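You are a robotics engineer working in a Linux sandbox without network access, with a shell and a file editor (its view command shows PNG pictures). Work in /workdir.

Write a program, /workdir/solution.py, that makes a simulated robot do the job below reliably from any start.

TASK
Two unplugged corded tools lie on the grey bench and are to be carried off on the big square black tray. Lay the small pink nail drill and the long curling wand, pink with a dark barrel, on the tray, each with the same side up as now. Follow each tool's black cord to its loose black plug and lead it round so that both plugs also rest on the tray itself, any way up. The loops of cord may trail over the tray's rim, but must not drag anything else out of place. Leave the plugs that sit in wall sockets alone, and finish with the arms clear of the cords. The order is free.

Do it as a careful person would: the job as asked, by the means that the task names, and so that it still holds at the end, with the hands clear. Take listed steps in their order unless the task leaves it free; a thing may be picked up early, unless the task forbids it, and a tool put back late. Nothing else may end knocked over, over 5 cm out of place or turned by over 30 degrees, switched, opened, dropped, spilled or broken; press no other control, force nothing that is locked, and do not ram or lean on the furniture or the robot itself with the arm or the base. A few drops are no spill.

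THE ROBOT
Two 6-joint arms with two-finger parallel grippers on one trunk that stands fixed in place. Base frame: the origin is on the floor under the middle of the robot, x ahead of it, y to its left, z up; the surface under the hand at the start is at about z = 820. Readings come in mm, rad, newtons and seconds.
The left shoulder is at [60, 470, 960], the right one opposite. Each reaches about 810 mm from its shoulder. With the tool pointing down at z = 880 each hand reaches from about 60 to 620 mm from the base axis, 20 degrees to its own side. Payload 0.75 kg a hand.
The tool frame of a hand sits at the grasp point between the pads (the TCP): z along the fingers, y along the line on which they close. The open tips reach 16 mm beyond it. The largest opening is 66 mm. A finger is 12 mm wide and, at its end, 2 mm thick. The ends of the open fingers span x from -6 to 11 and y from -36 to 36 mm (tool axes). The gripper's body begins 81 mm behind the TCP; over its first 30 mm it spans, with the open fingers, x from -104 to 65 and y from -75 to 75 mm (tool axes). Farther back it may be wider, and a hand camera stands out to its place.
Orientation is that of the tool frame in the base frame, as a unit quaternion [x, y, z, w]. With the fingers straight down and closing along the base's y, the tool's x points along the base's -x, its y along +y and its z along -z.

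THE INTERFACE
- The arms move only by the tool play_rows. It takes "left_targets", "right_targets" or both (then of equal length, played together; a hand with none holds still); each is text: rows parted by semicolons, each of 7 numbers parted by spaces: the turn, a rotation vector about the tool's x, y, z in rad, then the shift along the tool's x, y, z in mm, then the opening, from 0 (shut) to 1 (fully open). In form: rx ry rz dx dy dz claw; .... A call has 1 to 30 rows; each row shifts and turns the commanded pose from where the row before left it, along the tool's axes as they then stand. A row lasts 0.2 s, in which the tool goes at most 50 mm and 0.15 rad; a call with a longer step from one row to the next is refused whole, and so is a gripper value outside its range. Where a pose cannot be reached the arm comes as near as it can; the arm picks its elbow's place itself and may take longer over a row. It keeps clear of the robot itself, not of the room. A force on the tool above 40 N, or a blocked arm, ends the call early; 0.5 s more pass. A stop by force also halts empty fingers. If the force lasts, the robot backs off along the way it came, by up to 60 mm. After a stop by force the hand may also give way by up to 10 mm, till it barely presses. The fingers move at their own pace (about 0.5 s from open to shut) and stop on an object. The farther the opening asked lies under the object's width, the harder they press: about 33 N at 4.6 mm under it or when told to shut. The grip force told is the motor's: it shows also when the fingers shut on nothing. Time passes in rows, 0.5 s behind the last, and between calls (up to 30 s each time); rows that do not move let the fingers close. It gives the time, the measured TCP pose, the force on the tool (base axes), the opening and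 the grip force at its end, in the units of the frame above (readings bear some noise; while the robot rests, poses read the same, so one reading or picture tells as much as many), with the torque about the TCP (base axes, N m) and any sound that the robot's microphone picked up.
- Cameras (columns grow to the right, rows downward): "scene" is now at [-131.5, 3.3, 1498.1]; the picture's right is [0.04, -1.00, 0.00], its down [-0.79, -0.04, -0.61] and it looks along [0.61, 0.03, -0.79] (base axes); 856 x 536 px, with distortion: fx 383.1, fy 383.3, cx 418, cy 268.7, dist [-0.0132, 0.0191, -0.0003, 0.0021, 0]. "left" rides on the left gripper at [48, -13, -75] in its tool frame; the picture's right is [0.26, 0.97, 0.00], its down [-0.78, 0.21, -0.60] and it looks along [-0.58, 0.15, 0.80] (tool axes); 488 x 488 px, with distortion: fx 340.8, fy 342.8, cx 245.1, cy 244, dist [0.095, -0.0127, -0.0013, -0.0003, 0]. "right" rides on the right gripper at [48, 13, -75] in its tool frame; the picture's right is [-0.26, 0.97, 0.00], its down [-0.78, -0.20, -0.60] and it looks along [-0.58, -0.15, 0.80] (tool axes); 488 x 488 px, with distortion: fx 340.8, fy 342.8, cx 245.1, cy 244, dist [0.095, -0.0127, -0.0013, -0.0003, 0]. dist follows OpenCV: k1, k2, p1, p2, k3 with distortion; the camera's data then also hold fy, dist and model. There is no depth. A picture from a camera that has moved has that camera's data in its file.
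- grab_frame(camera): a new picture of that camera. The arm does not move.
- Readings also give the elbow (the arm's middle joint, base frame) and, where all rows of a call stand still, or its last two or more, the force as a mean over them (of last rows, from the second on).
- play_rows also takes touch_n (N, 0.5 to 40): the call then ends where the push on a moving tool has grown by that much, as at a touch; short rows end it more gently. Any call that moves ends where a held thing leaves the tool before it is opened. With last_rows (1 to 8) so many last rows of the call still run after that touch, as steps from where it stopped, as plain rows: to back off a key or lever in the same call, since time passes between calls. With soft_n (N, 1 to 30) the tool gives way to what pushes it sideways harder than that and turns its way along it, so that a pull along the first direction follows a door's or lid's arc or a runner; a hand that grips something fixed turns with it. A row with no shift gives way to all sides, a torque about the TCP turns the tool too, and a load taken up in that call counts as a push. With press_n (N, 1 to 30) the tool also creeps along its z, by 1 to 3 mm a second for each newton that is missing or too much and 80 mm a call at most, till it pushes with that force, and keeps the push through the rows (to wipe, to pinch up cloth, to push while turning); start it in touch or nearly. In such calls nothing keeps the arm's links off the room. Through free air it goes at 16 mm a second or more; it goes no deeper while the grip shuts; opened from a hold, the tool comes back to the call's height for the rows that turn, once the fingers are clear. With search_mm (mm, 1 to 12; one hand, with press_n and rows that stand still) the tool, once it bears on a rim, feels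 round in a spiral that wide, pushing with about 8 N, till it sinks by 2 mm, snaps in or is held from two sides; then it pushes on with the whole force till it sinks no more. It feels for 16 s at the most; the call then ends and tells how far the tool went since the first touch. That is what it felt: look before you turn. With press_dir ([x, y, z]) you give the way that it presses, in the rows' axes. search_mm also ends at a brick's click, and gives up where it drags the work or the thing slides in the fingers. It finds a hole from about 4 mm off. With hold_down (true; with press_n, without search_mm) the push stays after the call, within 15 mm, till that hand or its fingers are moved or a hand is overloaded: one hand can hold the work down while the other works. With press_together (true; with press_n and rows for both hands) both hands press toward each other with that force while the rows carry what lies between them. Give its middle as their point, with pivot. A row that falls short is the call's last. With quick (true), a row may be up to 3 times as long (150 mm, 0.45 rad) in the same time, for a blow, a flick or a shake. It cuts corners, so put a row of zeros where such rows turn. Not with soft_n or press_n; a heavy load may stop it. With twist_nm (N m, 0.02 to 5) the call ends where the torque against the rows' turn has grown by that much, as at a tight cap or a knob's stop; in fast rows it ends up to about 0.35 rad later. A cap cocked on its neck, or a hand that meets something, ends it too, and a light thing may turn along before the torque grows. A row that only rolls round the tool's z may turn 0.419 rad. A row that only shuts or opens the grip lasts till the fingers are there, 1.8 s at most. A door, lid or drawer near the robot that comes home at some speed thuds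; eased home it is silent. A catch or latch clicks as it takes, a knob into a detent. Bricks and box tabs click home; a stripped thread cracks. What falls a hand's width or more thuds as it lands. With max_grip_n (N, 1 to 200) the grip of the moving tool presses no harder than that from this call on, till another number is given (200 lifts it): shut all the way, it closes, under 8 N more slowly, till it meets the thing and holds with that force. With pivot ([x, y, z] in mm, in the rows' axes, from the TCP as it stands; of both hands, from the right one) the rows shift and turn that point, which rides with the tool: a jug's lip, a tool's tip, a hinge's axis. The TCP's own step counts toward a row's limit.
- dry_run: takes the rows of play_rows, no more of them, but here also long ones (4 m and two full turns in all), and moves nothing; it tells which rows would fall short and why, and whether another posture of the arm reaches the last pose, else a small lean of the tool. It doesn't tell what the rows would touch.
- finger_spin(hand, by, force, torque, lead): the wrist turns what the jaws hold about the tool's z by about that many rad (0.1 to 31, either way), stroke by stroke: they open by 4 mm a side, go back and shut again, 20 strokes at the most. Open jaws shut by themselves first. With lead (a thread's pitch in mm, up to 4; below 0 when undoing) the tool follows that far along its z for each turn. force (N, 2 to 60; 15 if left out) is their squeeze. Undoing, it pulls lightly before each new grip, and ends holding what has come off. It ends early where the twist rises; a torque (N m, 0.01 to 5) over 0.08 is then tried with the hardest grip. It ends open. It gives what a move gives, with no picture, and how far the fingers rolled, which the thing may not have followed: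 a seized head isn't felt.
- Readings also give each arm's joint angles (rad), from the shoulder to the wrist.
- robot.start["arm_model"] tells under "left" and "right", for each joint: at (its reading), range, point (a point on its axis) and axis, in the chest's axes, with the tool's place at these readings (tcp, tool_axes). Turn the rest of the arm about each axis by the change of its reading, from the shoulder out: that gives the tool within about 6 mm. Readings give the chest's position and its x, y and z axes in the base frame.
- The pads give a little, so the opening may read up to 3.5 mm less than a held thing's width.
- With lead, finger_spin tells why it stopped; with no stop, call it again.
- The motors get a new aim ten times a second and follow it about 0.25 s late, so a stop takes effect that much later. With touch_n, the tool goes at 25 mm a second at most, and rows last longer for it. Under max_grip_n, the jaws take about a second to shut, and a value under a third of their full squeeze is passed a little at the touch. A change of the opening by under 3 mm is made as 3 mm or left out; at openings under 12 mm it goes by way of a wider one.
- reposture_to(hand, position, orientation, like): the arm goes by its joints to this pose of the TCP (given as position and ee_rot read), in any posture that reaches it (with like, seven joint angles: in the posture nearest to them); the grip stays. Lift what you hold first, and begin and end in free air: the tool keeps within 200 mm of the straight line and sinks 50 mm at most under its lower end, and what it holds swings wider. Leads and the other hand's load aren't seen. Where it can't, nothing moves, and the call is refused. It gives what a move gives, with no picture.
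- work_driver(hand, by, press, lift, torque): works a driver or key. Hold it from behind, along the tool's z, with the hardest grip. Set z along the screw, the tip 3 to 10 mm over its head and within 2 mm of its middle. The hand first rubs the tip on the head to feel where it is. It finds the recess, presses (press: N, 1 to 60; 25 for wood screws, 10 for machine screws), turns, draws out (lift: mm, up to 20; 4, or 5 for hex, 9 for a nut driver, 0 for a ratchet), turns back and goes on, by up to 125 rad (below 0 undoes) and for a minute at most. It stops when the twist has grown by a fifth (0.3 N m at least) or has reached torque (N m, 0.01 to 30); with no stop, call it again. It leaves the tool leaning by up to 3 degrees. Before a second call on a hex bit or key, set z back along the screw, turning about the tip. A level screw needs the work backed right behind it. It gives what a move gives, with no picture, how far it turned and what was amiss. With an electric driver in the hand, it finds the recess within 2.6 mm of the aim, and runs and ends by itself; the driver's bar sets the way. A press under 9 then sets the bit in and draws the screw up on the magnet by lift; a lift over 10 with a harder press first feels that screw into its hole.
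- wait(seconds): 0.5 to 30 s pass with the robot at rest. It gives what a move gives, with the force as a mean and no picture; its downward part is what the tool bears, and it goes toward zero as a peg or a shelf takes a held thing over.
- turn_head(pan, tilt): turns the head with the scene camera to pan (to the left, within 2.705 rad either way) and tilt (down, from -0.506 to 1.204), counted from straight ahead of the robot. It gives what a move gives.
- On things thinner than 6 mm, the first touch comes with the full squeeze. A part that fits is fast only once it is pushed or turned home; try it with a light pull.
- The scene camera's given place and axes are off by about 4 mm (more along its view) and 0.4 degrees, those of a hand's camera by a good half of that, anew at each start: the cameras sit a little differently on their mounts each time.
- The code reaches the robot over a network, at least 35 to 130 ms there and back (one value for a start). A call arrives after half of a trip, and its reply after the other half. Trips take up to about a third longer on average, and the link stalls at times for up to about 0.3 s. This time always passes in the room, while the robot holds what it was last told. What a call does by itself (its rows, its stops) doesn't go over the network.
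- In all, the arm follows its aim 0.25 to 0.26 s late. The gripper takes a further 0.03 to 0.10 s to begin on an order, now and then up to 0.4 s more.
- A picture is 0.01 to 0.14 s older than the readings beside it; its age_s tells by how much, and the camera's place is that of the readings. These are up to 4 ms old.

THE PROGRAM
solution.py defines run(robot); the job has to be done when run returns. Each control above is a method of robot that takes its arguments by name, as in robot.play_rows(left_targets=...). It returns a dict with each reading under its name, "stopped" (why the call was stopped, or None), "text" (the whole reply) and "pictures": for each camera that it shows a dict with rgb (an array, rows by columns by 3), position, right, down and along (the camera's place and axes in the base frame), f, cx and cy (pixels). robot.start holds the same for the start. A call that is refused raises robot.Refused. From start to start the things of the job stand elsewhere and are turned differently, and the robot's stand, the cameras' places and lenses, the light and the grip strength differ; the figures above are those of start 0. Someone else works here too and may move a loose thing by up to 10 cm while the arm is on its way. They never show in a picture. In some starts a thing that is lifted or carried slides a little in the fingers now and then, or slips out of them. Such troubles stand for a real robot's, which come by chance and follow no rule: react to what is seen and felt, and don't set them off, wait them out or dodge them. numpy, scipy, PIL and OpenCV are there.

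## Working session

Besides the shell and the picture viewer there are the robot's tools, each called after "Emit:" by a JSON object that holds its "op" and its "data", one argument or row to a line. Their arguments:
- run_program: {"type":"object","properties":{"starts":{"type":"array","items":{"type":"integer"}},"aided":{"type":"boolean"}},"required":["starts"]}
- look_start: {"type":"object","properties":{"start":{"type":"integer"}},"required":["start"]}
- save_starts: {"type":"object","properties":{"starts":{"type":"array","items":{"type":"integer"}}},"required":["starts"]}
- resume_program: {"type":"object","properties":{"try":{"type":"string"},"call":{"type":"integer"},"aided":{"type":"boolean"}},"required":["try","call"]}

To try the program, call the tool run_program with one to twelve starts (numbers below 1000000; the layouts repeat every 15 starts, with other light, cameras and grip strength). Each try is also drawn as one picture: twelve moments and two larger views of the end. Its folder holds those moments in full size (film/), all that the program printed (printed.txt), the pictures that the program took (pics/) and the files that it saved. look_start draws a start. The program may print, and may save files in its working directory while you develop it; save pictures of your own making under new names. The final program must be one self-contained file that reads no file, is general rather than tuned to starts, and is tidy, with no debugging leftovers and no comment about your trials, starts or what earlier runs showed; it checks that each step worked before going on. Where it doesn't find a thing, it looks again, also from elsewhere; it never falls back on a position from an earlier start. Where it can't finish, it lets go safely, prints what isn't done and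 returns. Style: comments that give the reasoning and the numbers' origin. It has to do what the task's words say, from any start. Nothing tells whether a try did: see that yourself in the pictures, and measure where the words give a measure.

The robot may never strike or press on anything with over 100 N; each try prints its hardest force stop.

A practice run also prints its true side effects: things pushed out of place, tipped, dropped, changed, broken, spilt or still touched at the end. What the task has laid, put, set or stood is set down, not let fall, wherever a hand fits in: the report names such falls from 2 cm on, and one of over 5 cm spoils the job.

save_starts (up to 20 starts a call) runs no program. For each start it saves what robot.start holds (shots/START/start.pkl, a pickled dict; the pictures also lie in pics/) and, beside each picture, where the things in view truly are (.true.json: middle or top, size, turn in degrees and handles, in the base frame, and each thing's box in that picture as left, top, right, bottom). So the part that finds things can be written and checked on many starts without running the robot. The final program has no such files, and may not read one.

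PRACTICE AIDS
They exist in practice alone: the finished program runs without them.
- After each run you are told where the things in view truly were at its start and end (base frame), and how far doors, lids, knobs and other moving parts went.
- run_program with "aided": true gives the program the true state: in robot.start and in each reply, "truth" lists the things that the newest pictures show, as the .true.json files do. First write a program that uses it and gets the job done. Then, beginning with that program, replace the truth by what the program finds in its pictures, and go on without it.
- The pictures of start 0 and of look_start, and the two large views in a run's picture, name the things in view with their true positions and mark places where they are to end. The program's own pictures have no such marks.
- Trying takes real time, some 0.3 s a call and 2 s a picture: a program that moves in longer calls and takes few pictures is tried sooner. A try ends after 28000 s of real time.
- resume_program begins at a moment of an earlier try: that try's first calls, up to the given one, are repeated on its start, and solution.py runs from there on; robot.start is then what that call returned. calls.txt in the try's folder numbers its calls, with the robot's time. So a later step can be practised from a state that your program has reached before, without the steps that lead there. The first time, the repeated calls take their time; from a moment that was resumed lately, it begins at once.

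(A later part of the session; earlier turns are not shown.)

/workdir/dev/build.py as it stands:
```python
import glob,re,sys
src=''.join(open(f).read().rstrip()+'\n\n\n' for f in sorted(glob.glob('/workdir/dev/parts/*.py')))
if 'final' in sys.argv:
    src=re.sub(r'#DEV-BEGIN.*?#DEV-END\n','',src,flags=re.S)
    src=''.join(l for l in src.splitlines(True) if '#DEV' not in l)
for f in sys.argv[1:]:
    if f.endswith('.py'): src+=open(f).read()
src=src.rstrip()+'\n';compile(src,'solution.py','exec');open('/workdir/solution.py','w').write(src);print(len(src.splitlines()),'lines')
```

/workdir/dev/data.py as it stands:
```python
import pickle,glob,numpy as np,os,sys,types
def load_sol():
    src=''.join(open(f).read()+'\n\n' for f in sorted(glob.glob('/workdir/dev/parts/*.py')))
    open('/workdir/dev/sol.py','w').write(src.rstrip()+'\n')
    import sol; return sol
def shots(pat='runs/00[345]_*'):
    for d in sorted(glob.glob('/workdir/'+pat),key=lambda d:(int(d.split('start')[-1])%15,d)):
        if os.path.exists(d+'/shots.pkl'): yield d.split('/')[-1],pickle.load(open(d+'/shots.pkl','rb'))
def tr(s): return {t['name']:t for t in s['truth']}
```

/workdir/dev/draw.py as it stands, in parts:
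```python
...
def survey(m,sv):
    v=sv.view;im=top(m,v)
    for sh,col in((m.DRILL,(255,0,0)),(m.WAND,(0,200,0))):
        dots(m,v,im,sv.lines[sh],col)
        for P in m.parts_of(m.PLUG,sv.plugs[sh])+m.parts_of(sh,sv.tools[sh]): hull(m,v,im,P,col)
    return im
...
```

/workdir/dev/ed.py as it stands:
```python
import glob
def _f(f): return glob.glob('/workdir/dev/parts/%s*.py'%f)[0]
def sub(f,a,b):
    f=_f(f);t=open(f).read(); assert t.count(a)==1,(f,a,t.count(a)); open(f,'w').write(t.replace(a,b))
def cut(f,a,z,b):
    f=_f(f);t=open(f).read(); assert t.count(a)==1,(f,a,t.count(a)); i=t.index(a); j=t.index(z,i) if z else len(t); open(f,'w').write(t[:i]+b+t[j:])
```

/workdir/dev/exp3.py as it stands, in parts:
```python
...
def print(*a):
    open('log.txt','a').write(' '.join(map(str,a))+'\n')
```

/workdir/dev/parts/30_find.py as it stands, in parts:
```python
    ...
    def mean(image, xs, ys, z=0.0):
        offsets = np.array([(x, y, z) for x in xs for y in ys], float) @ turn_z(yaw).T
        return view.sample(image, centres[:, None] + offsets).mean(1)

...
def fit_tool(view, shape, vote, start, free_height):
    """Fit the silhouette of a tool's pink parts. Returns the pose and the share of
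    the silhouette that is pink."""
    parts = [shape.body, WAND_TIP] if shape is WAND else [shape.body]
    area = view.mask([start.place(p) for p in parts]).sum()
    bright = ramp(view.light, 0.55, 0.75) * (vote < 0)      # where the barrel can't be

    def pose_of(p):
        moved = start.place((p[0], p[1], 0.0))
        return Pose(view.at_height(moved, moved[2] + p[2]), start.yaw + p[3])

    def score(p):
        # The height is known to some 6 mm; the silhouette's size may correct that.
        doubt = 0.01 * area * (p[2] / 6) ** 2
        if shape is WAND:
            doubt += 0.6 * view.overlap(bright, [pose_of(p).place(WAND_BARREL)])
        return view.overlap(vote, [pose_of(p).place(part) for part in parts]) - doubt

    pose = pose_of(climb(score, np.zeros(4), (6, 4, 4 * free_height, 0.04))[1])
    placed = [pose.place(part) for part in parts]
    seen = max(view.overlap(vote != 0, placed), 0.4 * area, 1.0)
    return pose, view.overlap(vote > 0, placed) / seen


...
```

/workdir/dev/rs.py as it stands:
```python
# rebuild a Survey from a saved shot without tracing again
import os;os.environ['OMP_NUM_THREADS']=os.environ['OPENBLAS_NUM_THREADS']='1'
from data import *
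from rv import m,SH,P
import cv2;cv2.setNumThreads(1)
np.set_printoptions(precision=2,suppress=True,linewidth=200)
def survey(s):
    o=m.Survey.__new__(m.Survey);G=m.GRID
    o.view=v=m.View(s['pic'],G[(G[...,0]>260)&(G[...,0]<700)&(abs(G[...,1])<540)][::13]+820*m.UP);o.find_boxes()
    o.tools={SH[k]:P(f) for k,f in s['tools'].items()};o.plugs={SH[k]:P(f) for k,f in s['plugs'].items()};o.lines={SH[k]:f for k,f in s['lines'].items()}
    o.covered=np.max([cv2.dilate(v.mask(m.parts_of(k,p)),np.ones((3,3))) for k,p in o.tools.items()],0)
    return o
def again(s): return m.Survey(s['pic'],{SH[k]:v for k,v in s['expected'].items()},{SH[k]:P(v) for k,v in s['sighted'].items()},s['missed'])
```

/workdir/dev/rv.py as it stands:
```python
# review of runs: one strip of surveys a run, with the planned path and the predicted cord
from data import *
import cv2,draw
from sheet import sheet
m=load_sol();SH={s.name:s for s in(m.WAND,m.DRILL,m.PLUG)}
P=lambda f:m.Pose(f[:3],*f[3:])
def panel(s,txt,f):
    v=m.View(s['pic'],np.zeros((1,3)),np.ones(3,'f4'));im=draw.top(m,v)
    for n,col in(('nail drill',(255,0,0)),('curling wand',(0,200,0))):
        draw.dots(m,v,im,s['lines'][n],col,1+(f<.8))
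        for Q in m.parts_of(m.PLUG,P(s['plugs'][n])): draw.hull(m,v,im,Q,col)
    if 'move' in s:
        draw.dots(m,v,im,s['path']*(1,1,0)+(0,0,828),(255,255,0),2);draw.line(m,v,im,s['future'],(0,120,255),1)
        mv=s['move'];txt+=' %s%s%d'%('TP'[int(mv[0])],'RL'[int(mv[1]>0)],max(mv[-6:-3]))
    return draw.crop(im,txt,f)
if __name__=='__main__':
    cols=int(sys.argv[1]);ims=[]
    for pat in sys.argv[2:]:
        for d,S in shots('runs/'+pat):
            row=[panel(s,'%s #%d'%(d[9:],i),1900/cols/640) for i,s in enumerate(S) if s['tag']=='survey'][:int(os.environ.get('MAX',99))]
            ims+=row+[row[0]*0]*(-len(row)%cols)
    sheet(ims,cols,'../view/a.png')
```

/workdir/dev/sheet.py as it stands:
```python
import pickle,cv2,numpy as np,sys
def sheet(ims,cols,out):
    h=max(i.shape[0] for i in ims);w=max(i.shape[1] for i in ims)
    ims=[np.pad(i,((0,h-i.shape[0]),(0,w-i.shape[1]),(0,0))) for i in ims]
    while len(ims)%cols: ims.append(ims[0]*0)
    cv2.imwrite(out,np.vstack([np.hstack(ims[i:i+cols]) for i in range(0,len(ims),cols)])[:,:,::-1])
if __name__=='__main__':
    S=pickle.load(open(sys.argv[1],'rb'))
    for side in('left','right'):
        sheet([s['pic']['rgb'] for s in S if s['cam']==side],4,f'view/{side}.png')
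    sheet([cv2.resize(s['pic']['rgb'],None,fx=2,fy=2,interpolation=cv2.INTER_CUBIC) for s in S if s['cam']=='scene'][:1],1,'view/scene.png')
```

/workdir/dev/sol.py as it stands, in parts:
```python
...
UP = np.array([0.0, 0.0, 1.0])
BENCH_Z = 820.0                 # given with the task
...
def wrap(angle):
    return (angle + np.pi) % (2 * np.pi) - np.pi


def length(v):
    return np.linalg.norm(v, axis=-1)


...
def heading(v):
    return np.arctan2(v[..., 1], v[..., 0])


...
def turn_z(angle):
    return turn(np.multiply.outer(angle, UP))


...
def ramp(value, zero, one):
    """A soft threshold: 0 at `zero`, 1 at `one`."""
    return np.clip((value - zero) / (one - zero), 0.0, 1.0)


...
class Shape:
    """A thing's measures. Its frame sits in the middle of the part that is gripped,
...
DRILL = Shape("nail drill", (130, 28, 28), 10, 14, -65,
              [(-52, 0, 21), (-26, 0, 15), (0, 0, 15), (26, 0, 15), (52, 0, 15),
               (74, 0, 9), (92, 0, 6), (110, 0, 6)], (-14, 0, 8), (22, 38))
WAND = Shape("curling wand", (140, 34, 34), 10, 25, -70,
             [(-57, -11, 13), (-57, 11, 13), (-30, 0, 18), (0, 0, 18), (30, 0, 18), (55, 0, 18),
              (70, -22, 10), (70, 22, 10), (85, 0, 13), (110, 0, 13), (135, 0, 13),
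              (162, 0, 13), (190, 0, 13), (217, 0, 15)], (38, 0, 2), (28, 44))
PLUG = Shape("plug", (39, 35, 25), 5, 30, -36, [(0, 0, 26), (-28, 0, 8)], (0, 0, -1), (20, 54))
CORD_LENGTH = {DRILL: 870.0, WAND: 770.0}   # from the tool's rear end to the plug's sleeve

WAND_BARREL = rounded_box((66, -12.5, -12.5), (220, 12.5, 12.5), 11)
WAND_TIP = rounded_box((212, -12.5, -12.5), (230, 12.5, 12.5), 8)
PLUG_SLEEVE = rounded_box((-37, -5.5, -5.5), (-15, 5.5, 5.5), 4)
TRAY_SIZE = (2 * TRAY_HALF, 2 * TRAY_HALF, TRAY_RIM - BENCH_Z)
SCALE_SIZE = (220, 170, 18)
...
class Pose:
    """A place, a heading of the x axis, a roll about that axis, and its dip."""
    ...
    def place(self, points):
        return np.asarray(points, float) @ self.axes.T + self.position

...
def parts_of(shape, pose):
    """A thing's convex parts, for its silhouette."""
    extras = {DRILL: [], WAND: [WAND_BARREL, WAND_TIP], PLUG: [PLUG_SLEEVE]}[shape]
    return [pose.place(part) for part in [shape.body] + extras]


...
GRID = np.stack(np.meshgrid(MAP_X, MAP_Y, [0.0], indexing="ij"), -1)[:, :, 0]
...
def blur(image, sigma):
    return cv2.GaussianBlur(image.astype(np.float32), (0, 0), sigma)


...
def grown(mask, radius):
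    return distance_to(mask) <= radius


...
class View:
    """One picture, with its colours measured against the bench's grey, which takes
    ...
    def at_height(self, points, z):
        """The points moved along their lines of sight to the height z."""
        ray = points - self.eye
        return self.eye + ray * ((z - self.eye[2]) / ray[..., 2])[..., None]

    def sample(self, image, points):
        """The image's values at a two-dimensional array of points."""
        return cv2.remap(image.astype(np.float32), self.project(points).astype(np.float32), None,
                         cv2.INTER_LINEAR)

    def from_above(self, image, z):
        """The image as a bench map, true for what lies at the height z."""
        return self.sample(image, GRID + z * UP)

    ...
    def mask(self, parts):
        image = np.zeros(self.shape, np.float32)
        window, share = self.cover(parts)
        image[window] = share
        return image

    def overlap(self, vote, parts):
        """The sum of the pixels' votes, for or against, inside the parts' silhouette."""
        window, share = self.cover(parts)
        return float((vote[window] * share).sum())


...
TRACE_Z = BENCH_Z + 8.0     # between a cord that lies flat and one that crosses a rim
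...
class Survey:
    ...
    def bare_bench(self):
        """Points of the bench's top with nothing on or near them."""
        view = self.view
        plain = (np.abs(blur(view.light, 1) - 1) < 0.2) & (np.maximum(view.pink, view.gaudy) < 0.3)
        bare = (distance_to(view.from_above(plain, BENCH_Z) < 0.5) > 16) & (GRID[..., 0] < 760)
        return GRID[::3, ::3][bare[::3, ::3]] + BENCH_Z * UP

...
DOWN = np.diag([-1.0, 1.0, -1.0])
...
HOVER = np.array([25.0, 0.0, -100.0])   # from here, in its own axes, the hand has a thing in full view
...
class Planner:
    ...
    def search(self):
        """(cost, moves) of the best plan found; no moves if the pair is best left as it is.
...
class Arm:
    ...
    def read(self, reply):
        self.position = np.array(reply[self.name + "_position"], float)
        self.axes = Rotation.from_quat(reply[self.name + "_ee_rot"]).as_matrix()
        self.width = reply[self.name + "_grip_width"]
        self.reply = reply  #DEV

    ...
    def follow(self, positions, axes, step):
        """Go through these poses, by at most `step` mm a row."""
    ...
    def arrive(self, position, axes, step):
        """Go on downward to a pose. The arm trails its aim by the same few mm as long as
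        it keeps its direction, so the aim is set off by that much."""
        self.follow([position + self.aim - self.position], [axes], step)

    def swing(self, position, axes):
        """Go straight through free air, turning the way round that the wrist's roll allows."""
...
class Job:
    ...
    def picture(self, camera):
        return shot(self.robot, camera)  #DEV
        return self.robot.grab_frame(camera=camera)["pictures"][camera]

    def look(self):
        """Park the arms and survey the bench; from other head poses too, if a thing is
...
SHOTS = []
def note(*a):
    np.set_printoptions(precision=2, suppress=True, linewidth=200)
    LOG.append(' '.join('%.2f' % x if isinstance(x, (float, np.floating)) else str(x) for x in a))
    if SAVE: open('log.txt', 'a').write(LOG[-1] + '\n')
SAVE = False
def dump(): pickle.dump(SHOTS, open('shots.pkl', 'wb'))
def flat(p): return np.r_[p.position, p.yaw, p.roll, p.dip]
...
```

View /workdir/view/a.png

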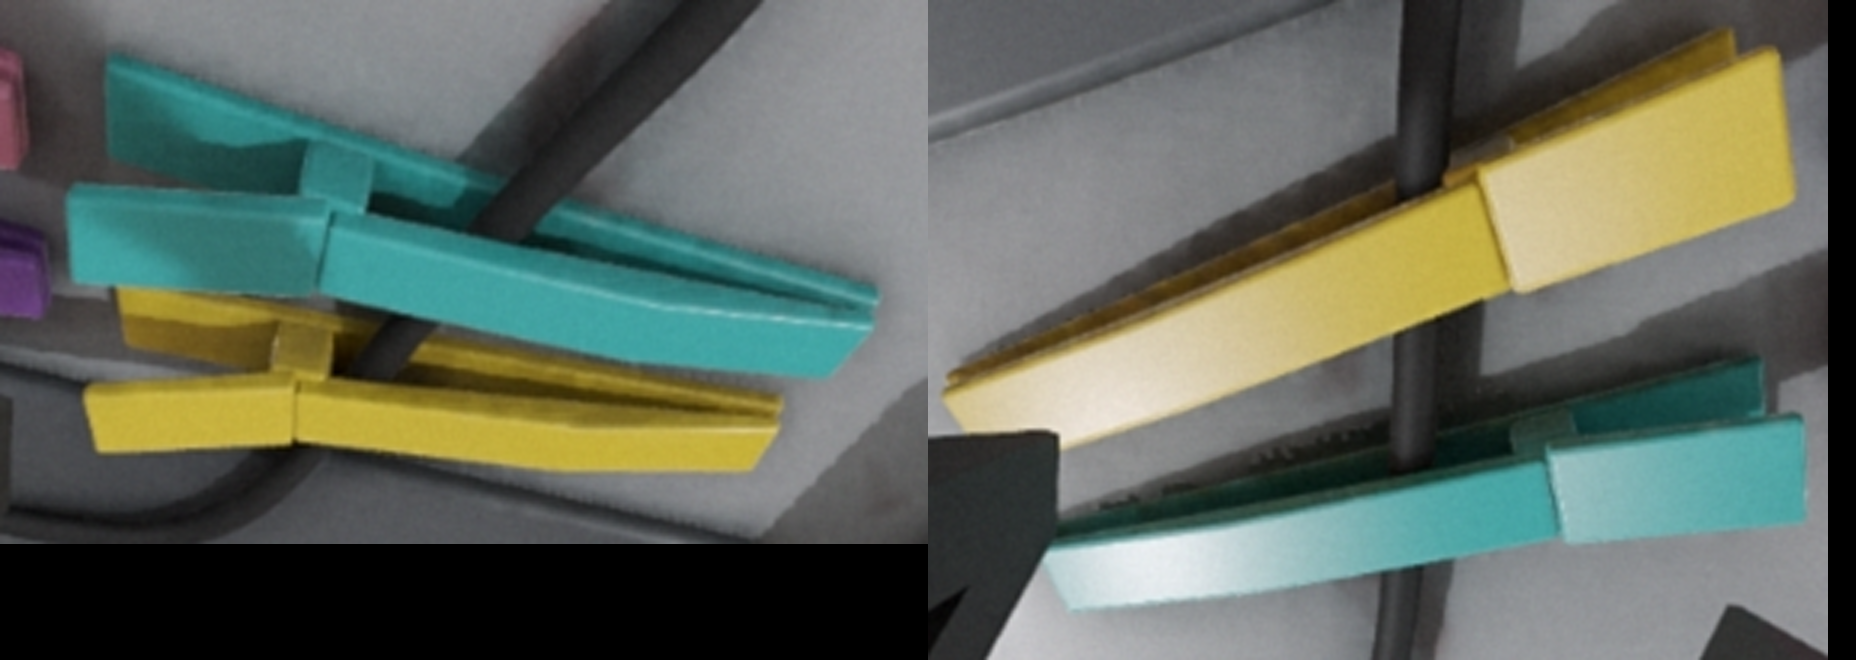

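```bash
cd /workdir/dev; cp -r parts parts_bak13; cat > t28.py <<'E'
from rs import *
import collections
A=collections.defaultdict(list)
G=m.GRID;pts=G[(G[...,0]>260)&(G[...,0]<700)&(abs(G[...,1])<540)][::13]+820*m.UP
keep=[]
for d,S in shots('runs/0*'):
    V=[s for s in S if s['cam']=='scene' and s.get('truth') and (s.get('tag','') in('survey','park') or s.get('tag','').startswith('after') or d=='016_start128')]
    if not V: continue
    keep+=[(d,i,dict(pic=s['pic'],truth=s['truth'])) for i,s in ((0,V[0]),(1,V[-1]))]
    s=V[0];v=m.View(s['pic'],pts);T=tr(s)
    if 'colour mixer switch' not in T: continue
    o=np.round((np.array(T['colour mixer switch']['centre'][:2])-(604,43))/50)*50
    out=d
    for n,c in dict(pink=(480,445),purple=(508,445),teal=(480,555),yellow=(508,555)).items():
        P=np.array([[[*(c+o+(0,y)),832] for y in range(-40,30,5)]],float)
        r,b,l=(np.median(v.sample(i,P)) for i in(v.red,v.blue,v.light));A[n].append((np.arctan2(b,r)%(2*np.pi),np.hypot(r,b),l))
for n in A: print(n,np.percentile(A[n],[0,5,50,95,100],axis=0).T.round(2).tolist())
for k in range(0,len(keep),20): pickle.dump(keep[k:k+20],open('/tmp/clip%d.pkl'%(k//20),'wb'))
print(len(keep))
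E
python t28.py
```

```text
98
```

```bash
cd /workdir/dev; python - <<'E'
import re
t=open('t28.py').read()
t=t.replace("T=tr(s)\n","T={x['name']:x for q in S for x in q.get('truth') or []}\n").replace("keep+=[(d,i,dict(pic=s['pic'],truth=s['truth'])) for i,s in ((0,V[0]),(1,V[-1]))]\n    ","").replace("    out=d\n","    keep+=[(d,i,o,dict(pic=q['pic'],truth=q['truth'])) for i,q in ((0,V[0]),(1,V[-1]))]\n")
open('t28.py','w').write(t)
E
python t28.py
```

```text
pink [[0.31, 0.33, 0.35, 0.91, 0.96], [0.22, 0.23, 0.37, 0.41, 0.41], [0.49, 0.52, 1.06, 1.22, 1.26]]
purple [[0.87, 0.94, 0.97, 1.0, 1.02], [0.05, 0.06, 0.37, 0.52, 0.53], [0.37, 0.44, 0.86, 0.97, 0.99]]
teal [[3.17, 3.17, 3.2, 4.79, 4.84], [0.26, 0.3, 0.5, 0.61, 0.63], [0.48, 0.56, 0.85, 0.99, 0.99]]
yellow [[4.56, 4.67, 4.91, 4.94, 4.94], [0.05, 0.07, 0.53, 0.68, 0.7], [0.5, 0.53, 0.86, 1.04, 1.08]]
94
```

```bash
cd /workdir/dev; python - <<'E'
from ed import *
sub('10','''CORD_LENGTH =''','''# A hair clip's frame sits in its flat base, with x toward the raised handle. It is taken at its hinge.
CLIP = Shape("hair clip", (100, 13, 3), 1, 1.5, 0, [(x, 0, 7) for x in range(-44, 45, 11)],
             (18, 0, 15), (8, 19))
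CLIP_HUES = {"pink": 0.35, "purple": 0.97, "teal": 3.2, "yellow": 4.9}  # headings of (red, blue) over green
CORD_LENGTH =''')
sub('10','''TRAY_SIZE =''','''CLIP_LEVER = [np.array([(x, y, z + up) for x, z in profile for y in (-6.5, 6.5) for up in (0, 3)], float)
              for profile in ([(-50, 2), (-22, 7), (25, 9), (25, 2)], [(22, 9), (50, 20)])]
TRAY_SIZE =''')
sub('10','''    extras = {DRILL: [], WAND: [WAND_BARREL, WAND_TIP], PLUG: [PLUG_SLEEVE]}[shape]''','''    extras = {DRILL: [], WAND: [WAND_BARREL, WAND_TIP], PLUG: [PLUG_SLEEVE], CLIP: CLIP_LEVER}[shape]''')
sub('30','''    """Fit the silhouette of a tool's pink parts. Returns the pose and the share of
    the silhouette that is pink."""
    parts = [shape.body, WAND_TIP] if shape is WAND else [shape.body]''','''    """Fit the silhouette of a thing's coloured parts. Returns the pose and the share of
    the silhouette that has the colour."""
    parts = [shape.body] + {DRILL: [], WAND: [WAND_TIP], CLIP: CLIP_LEVER}[shape]''')
open('parts/30_find.py','a').write('''

def find_clip(view, colour, allowed, free_height=False):
    """The pose of the hair clip of this colour inside a mask of the map, or None."""
    chroma = np.dstack([view.red, view.blue]) / (blur(view.light, 0.7) + 0.1)[..., None]
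    image = ramp(length(chroma), 0.1, 0.24) * ramp(np.abs(wrap(heading(chroma) - CLIP_HUES[colour])), 0.36, 0.26)
    vote = np.where(length(chroma) > 0.17, 1.4 * image - 0.4, 2 * image - 1)    # other clips may hide it
    labels, count = ndimage.label(grown((view.from_above(image, TRACE_Z) > 0.5) & allowed, 6))
    fits = []
    for points in (GRID[labels == label + 1] for label in range(count)):
        spreads, ways = np.linalg.eigh(np.cov(points[:, :2].T))
        if 20 < spreads[1] ** 0.5 < 42 and spreads[0] < 0.3 * spreads[1]:   # a bar 70 to 145 mm long
            middle = points.mean(0) + (BENCH_Z + CLIP.rest) * UP
            fits += [fit_tool(view, CLIP, vote, Pose(middle, heading(way)), free_height)
                     for way in (ways[:, 1], -ways[:, 1])]
    return max((pose for pose, share in fits if share > 0.5), default=None,
               key=lambda pose: view.overlap(vote, parts_of(CLIP, pose)))
''')
E
cat > t29.py <<'E'
from rs import *
import time
G=m.GRID;pts=G[(G[...,0]>260)&(G[...,0]<700)&(abs(G[...,1])<540)][::13]+820*m.UP
E=[];t0=time.time()
for f in sorted(glob.glob('/tmp/clip*.pkl')):
  for d,i,o,s in pickle.load(open(f,'rb')):
    v=m.View(s['pic'],pts);T=tr(s);ok=(G[...,0]>260)&(G[...,0]<700)&(abs(G[...,1])<740)
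    for k,sh in(('nail drill',m.DRILL),('curling wand',m.WAND)):
        if k in T:
            p=m.Pose(T[k]['centre'],np.radians(T[k]['yaw']));p=m.Pose(p.place((-80*(sh is m.WAND),0,0)),p.yaw)
            ok&=~m.grown(v.from_above(v.mask(m.parts_of(sh,p)),828)>.5,16)
    C=[t for t in s['truth'] if t['name']=='sectioning clip'];out=''
    for c in m.CLIP_HUES:
        p=m.find_clip(v,c,ok)
        if p is None: out+=' %s none'%c;continue
        t=min(C,key=lambda t:m.length(p.position-t['centre']),default=None)
        if t is None or m.length(p.position-t['centre'])>19: out+=' %s ? %s'%(c,m.flat(p)[[0,1,3]].round(1))*1 if len(C)==4 or abs(m.wrap(p.yaw+1.57))>.2 else '';continue
        e=np.degrees(m.wrap(p.yaw-np.radians(t['yaw'])));E.append((*(p.position-t['centre'])[:2],(e+90)%180-90))
        if abs(e)>5: out+=' %s %d'%(c,e)
    if out: print(d,i,out)
print(len(E),np.percentile(E,[0,5,50,95,100],axis=0).T,time.time()-t0)
E
python t29.py
```

```text
005_start19 1  pink 5
009_start28 1  pink ? [475.4 534.9  -0.9] purple none yellow ? [512.7 624.7  -1.5]
330 [[-13.97 -12.27  -0.61  11.03  14.35]
 [-14.62 -12.59  -1.57  11.1   17.65]
 [ -1.21  -0.36   0.94   2.33   5.06]] 28.01356339454651
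```

```bash
cd /workdir/dev; cat > x3.py <<'E'
def run(robot):
    global SAVE; SAVE = True
    job = Job(robot); job.look()
    def tell(tag):
        job.picture('left')
        note(tag, [(t['name'][11:], t['centre'], t.get('yaw', t.get('now')), t.get('tilt')) for t in SHOTS[-1]['truth'] if 'sectioning' in t['name'] and t['centre'][0] < 520 and t['centre'][1] < 430])
    ok = (GRID[..., 0] > 260) & (GRID[..., 0] < 700)
    pose = find_clip(job.survey.view, 'teal', ok)
    arm = job.arms[1]
    axes = turn_z(pose.yaw + np.pi) @ DOWN
    def close(pose):
        view = View(job.picture(arm.name), job.survey.bare_bench(), job.greys[arm])
        p = find_clip(view, 'teal', ok, True); note(flat(p))
        return Pose(view.at_height(p.position, 821.5 + np.clip(.4 * (p.position[2] - 821.5), -4, 6)), p.yaw)
    hover = pose.place(CLIP.grasp) + axes @ HOVER
    arm.swing(hover + 30 * UP, axes); arm.opening = 5.; arm.follow([hover], [axes], 30)
    pose = close(pose); axes = turn_z(pose.yaw + np.pi) @ DOWN
    arm.arrive(pose.place((36, 0, 60)), axes, 20)
    pose = close(pose); axes = turn_z(pose.yaw + np.pi) @ DOWN
    arm.arrive(pose.place((36, 0, 32)), axes, 10); tell('touch')
    arm.follow([arm.aim - 8 * UP], [axes], 4); tell('8')
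    arm.follow([arm.aim - 6 * UP], [axes], 4); tell('14')
    for k in range(3):
        arm.follow([arm.aim + 28 * pose.axes[:, 0]], [axes], 7); tell('slide')
    arm.follow([arm.aim + 60 * UP], [axes], 5); tell('up')
    job.look()
E
python build.py x3.py
```

```text
1965 lines
```

Emit:
{"op": "resume_program", "data": {
  "try": "012_start49",
  "call": 88,
  "aided": true
}}

```text
start 49: the program ran to its end; ended at 328 s after 29 calls; force stops 0; side effects: bench clip was pushed out of place; picture: runs/019_start49/film.png
truly, at the start (base frame, mm): nail drill middle [444.0, 230.0, 834.0], turned -18.0 degrees; serving tray middle [418.0, -17.0, 827.0], turned 171.0 degrees; curling wand middle [566.0, -336.0, 841.0], turned 88.0 degrees; curling wand plug middle [355.0, -335.0, 841.0], turned -47.0 degrees; nail drill plug middle [611.0, 242.0, 841.0], turned -133.0 degrees; nail drill switch middle [441.0, 230.0, 851.0], turned to -12.0 degrees (shut -12.0, open 12.0); curling wand cord middle [331.0, -199.0, 838.0]; nail drill bit middle [537.0, 199.0, 834.0], turned to -0.0 degrees (shut 0.0, open 360.0); curling wand switch middle [497.0, -334.0, 865.0], turned to -12.0 degrees (shut -12.0, open 12.0); colour mixer paddle middle [712.0, 105.0, 1083.0], turned to 0.0 degrees (shut 0.0, open 360.0); colour mixer switch middle [654.0, 43.0, 841.0], turned to -12.0 degrees (shut -12.0, open 12.0); nail drill cord middle [475.0, 440.0, 827.0]; sectioning clip lever middle [530.0, 445.0, 832.0], turned to -0.0 degrees (shut 0.0, open 30.0); sectioning clip middle [530.0, 445.0, 821.0], turned -93.0 degrees; sectioning clip lever middle [558.0, 445.0, 832.0], turned to -0.0 degrees (shut 0.0, open 30.0); sectioning clip middle [558.0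, 445.0, 821.0], turned -91.0 degrees
truly, at the end (base frame, mm): nail drill middle [452.0, 50.0, 838.0], turned -34.0 degrees; serving tray middle [418.0, -17.0, 827.0], turned 171.0 degrees; curling wand middle [417.0, -13.0, 845.0], turned -146.0 degrees; curling wand plug middle [341.0, -91.0, 844.0], turned 127.0 degrees; nail drill plug middle [520.0, 67.0, 845.0], turned -140.0 degrees; sectioning clip lever middle [530.0, 440.0, 832.0], turned to -0.0 degrees (shut 0.0, open 30.0); colour scale tare button middle [554.0, -530.0, 839.0], slid to -0.0 (shut 0.0, open 2.0); sectioning clip lever middle [474.0, 316.0, 832.0], turned to -0.0 degrees (shut 0.0, open 30.0); sectioning clip middle [530.0, 441.0, 821.0], turned -92.0 degrees; sectioning clip middle [474.0, 316.0, 821.0], turned -103.0 degrees; sectioning clip lever middle [558.0, 445.0, 832.0], turned to -0.0 degrees (shut 0.0, open 30.0); nail drill cord middle [450.0, 265.0, 828.0]; sectioning clip lever middle [557.0, 554.0, 832.0], turned to -0.0 degrees (shut 0.0, open 30.0); sectioning clip middle [558.0, 445.0, 821.0], turned -91.0 degrees; curling wand cord middle [378.0, -206.0, 840.0]; sectioning clip middle [557.0, 554.0, 821.0], turned -87.0 degrees
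truly, parts that move: nail drill switch turns from -12 (shut) to 12 (open) degrees: -12 at the start, -12 to -12 on the way, -12 at the end; nail drill bit turns from 0 (shut) to 360 (open) degrees: -0 at the start, -0 to -0 on the way, 0 at the end; curling wand switch turns from -12 (shut) to 12 (open) degrees: -12 at the start, -12 to -12 on the way, -12 at the end; colour mixer paddle turns from 0 (shut) to 360 (open) degrees: 0 at the start, 0 to 0 on the way, 0 at the end; colour mixer switch turns from -12 (shut) to 12 (open) degrees: -12 at the start, -12 to -12 on the way, -12 at the end; sectioning clip lever turns from 0 (shut) to 30 (open) degrees: -0 at the start, -0 to -0 on the way, -0 at the end; sectioning clip lever turns from 0 (shut) to 30 (open) degrees: -0 at the start, -0 to -0 on the way, -0 at the end; sectioning clip lever turns from 0 (shut) to 30 (open) degrees: -0 at the start, -0 to -0 on the way, -0 at the end
```

```bash
cd /workdir/dev; cat ../runs/019_start49/log.txt | cut -c1-150 | sed 's/ q \[.*//' ; python - <<'E'
from data import *
from sheet import sheet
import cv2
S=next(shots('runs/019_start49'))[1]
ims=[cv2.resize(s['pic']['rgb'],(380,380)) for s in S if s['cam']=='left'][1:]+[cv2.resize([s for s in S if s['cam']=='scene'][-1]['pic']['rgb'][140:370,170:400],(380,380))]
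sheet(ims,5,'../view/a.png')
E
```

```text
pairs [(-29.0, [352.0, -86.0], [528.0, 70.0]), (-21.3, [528.0, 70.0], [352.0, -86.0]), (-19.9, [422.0, -170.0], [528.0, 70.0])]
doubts [0, 0]
SURVEY 0 ('curl', 1, 1, 264) ('nail', 1, 1, 324)
    left 303.60 [486. 353. 966.] [-1.3  3.1  9.3] F [-14.6, 4.6, -3.5] w 65.60
    left 304.80 [486. 353. 936.] [ 4.8  1.5 13.5] F [3.3, 0.1, 6.2] w 5.10
[495.85 379.91 816.5   -1.8    0.     0.  ]
    left 306.40 [483. 342. 866.] [ 6.8  0.7 14.8] F [3.7, -0.5, 7.0] w 5.10
[496.5  386.3  817.5   -1.79   0.     0.  ]
    left 307.70 [482. 349. 837.] [ 7.3 -1.9 15.3] F [3.5, -2.3, 7.8] w 5.10
touch [('clip lever', [499.0, 391.0, 837.0], 13.9, None), ('clip', [499.0, 392.0, 821.0], -103.0, 0)]
    left 308.80 [482. 349. 829.] [ 7.4 -1.2 17.3] F [4.1, -1.8, 9.1] w 5.10
8 [('clip lever', [498.0, 390.0, 841.0], 27.7, None), ('clip', [499.0, 393.0, 821.0], -103.0, 0)]
    left 309.80 [482. 349. 823.] [ 8.9 -1.1 21.6] F [-0.6, -2.7, 15.1] w 5.40
14 [('clip lever', [500.0, 390.0, 842.0], 30.0, None), ('clip', [500.0, 393.0, 821.0], -103.0, 0)]
    left 311.30 [475. 322. 823.] [11.1  7.1 21.5] F [-9.5, 7.9, 14.0] w 5.10
slide [('clip lever', [496.0, 371.0, 842.0], 30.0, None), ('clip', [496.0, 374.0, 821.0], -103.0, 0)]
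    left 312.70 [469. 294. 823.] [12.3  6.7 21.6] F [-11.1, 9.2, 13.4] w 5.10
slide [('clip lever', [491.0, 342.0, 842.0], 30.0, None), ('clip', [492.0, 346.0, 821.0], -102.0, 0)]
    left 314.10 [463. 267. 823.] [12.7  6.4 21.9] F [-11.3, 10.2, 14.1] w 5.10
slide [('clip lever', [485.0, 314.0, 842.0], 30.0, None), ('clip', [486.0, 318.0, 821.0], -102.0, 0)]
    left 317.20 [463. 267. 883.] [-0.1  4.9 -9.2] F [-1.0, 1.0, -8.8] w 5.10
up [('clip lever', [474.0, 316.0, 832.0], -0.0, None), ('clip', [474.0, 316.0, 821.0], -103.0, 0)]
    left 319.00 [ 463.  267. 1018.] [ 2.4  2.  -9.8] F [-0.7, 1.2, -8.8] w 5.10
    left 321.60 [ 320.  470. 1120.] [ 2.9 -1.7  3.7] F [12.1, -1.2, 7.0] w 65.90
pairs [(-29.5, [352.0, -86.0], [530.0, 70.0]), (-16.4, [352.0, -86.0], [522.0, 10.0]), (-15.2, [390.0, -26.0], [530.0, 70.0])]
doubts [0, 0]
SURVEY 12 ('curl', 1, 1, 264) ('nail', 1, 1, 324)
```

View /workdir/view/a.png

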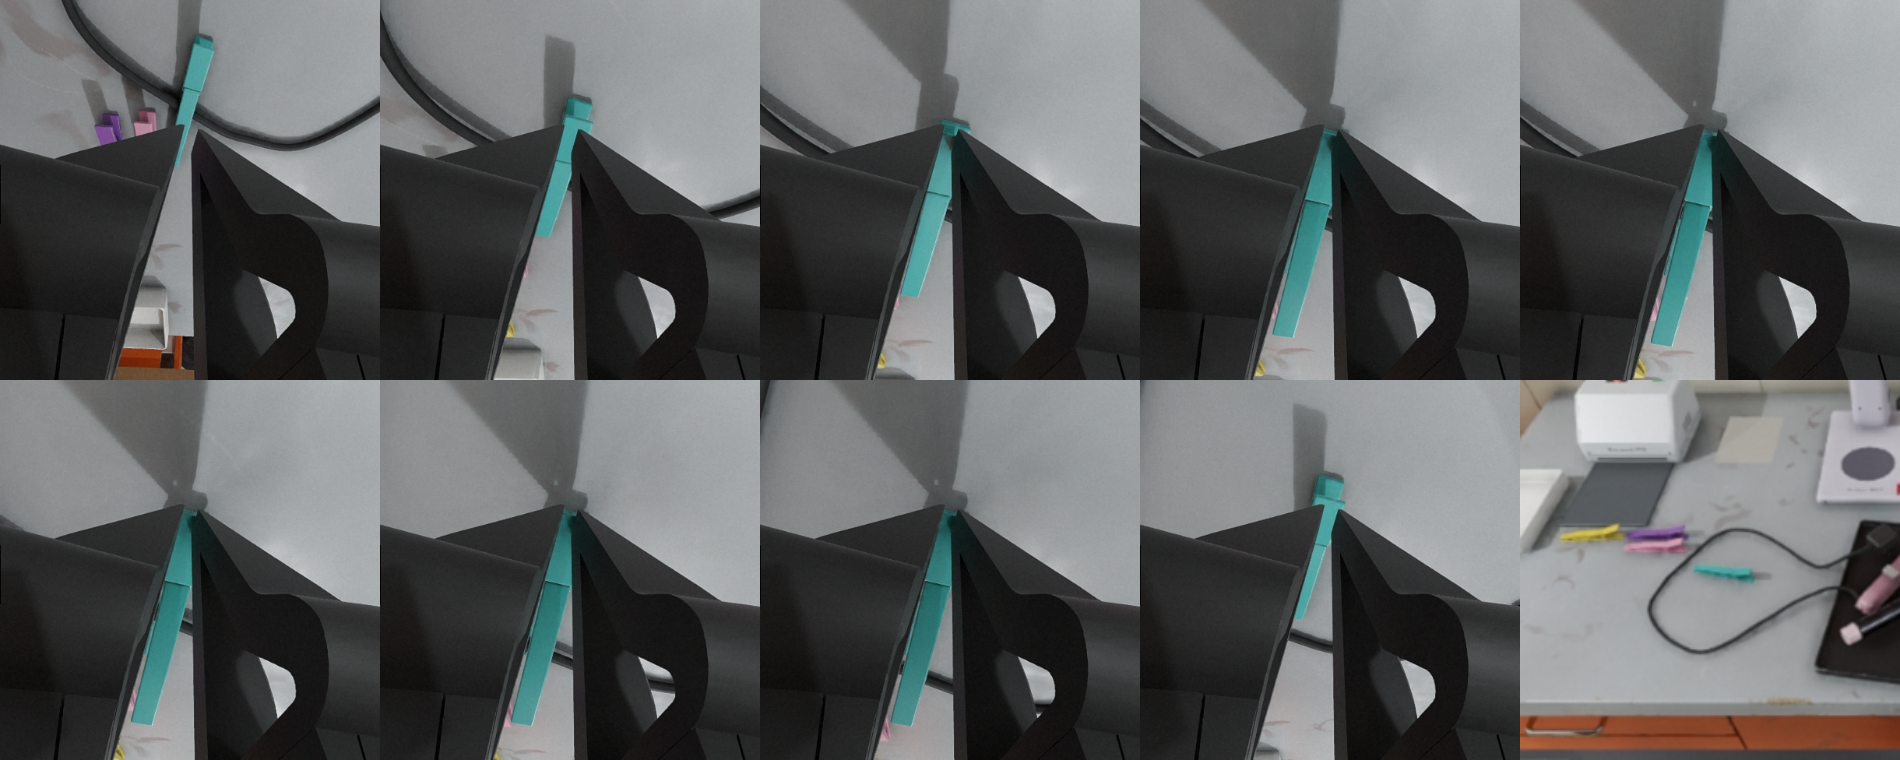

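```bash
cd /workdir/dev; python - <<'E'
from data import *
from sheet import sheet
import cv2
ims=[]
for p in('009_start28','009_start26'):
    S=next(shots('runs/'+p))[1];V=[s for s in S if s['tag']=='survey']
    for s in V[-4:]:
        ims.append(cv2.resize(s['pic']['rgb'][150:350,130:400],None,fx=1.75,fy=1.75,interpolation=cv2.INTER_CUBIC))
        print(p,[(t['centre'],t['yaw'],t['tilt']) for t in s['truth'] if t['name']=='sectioning clip'])
sheet(ims,4,'../view/a.png')
import re,glob
D=[]
for f in glob.glob('../runs/01[26]*/log.txt'):
    L=[l for l in open(f) if l.startswith('    left') or l.startswith('    right')]
    R=[]
    for l in L:
        g=re.findall(r'\[([^\]]*)\]',l);R.append((np.array(g[0].split(),float),np.array(g[1].split(),float),float(re.search(r' w ([\d.-]+)',l)[1]),l[4]))
    for a,b,c in zip(R,R[1:],R[2:]):
        if 12<b[2]-a[2]<20 and b[0][2]<880: D.append((*b[1],*c[1],np.linalg.norm((c[1]-b[1])[:2]),np.linalg.norm(c[1][:2])))
np.set_printoptions(suppress=True,precision=1);print(np.percentile(D,[5,50,95],axis=0))
E
```

```text
009_start28 [([480.0, 496.0, 821.0], -93.0, 0), ([508.0, 496.0, 821.0], -91.0, 0)]
009_start28 [([480.0, 496.0, 821.0], -93.0, 0), ([508.0, 496.0, 821.0], -91.0, 0), ([480.0, 605.0, 821.0], -92.0, 0)]
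009_start28 [([465.0, 510.0, 832.0], -67.0, 16), ([493.0, 506.0, 821.0], -110.0, 0), ([480.0, 605.0, 821.0], -92.0, 0)]
009_start28 [([465.0, 510.0, 832.0], -67.0, 16), ([493.0, 506.0, 821.0], -110.0, 0), ([480.0, 605.0, 821.0], -92.0, 0), ([508.0, 605.0, 821.0], -85.0, 0)]
009_start26 [([480.0, 495.0, 821.0], -93.0, 0), ([508.0, 495.0, 821.0], -91.0, 0), ([480.0, 605.0, 821.0], -92.0, 0)]
009_start26 [([480.0, 495.0, 821.0], -93.0, 0), ([508.0, 495.0, 821.0], -91.0, 0), ([480.0, 605.0, 821.0], -92.0, 0)]
009_start26 [([480.0, 495.0, 821.0], -93.0, 0), ([508.0, 495.0, 821.0], -91.0, 0), ([480.0, 605.0, 821.0], -92.0, 0), ([508.0, 605.0, 821.0], -85.0, 0)]
009_start26 [([480.0, 495.0, 821.0], -93.0, 0), ([508.0, 495.0, 821.0], -91.0, 0), ([457.0, 621.0, 821.0], -121.0, 0), ([487.0, 616.0, 821.0], -112.0, 0)]
[[ -0.4  -3.9   3.5  -2.3  -1.6 -24.8   1.8   0.5]
 [  2.5   0.    7.2  -0.3   0.2 -19.7   3.8   1.7]
 [  5.5   2.8  17.2   1.7   2.1  -9.6   7.8   2.9]]
```

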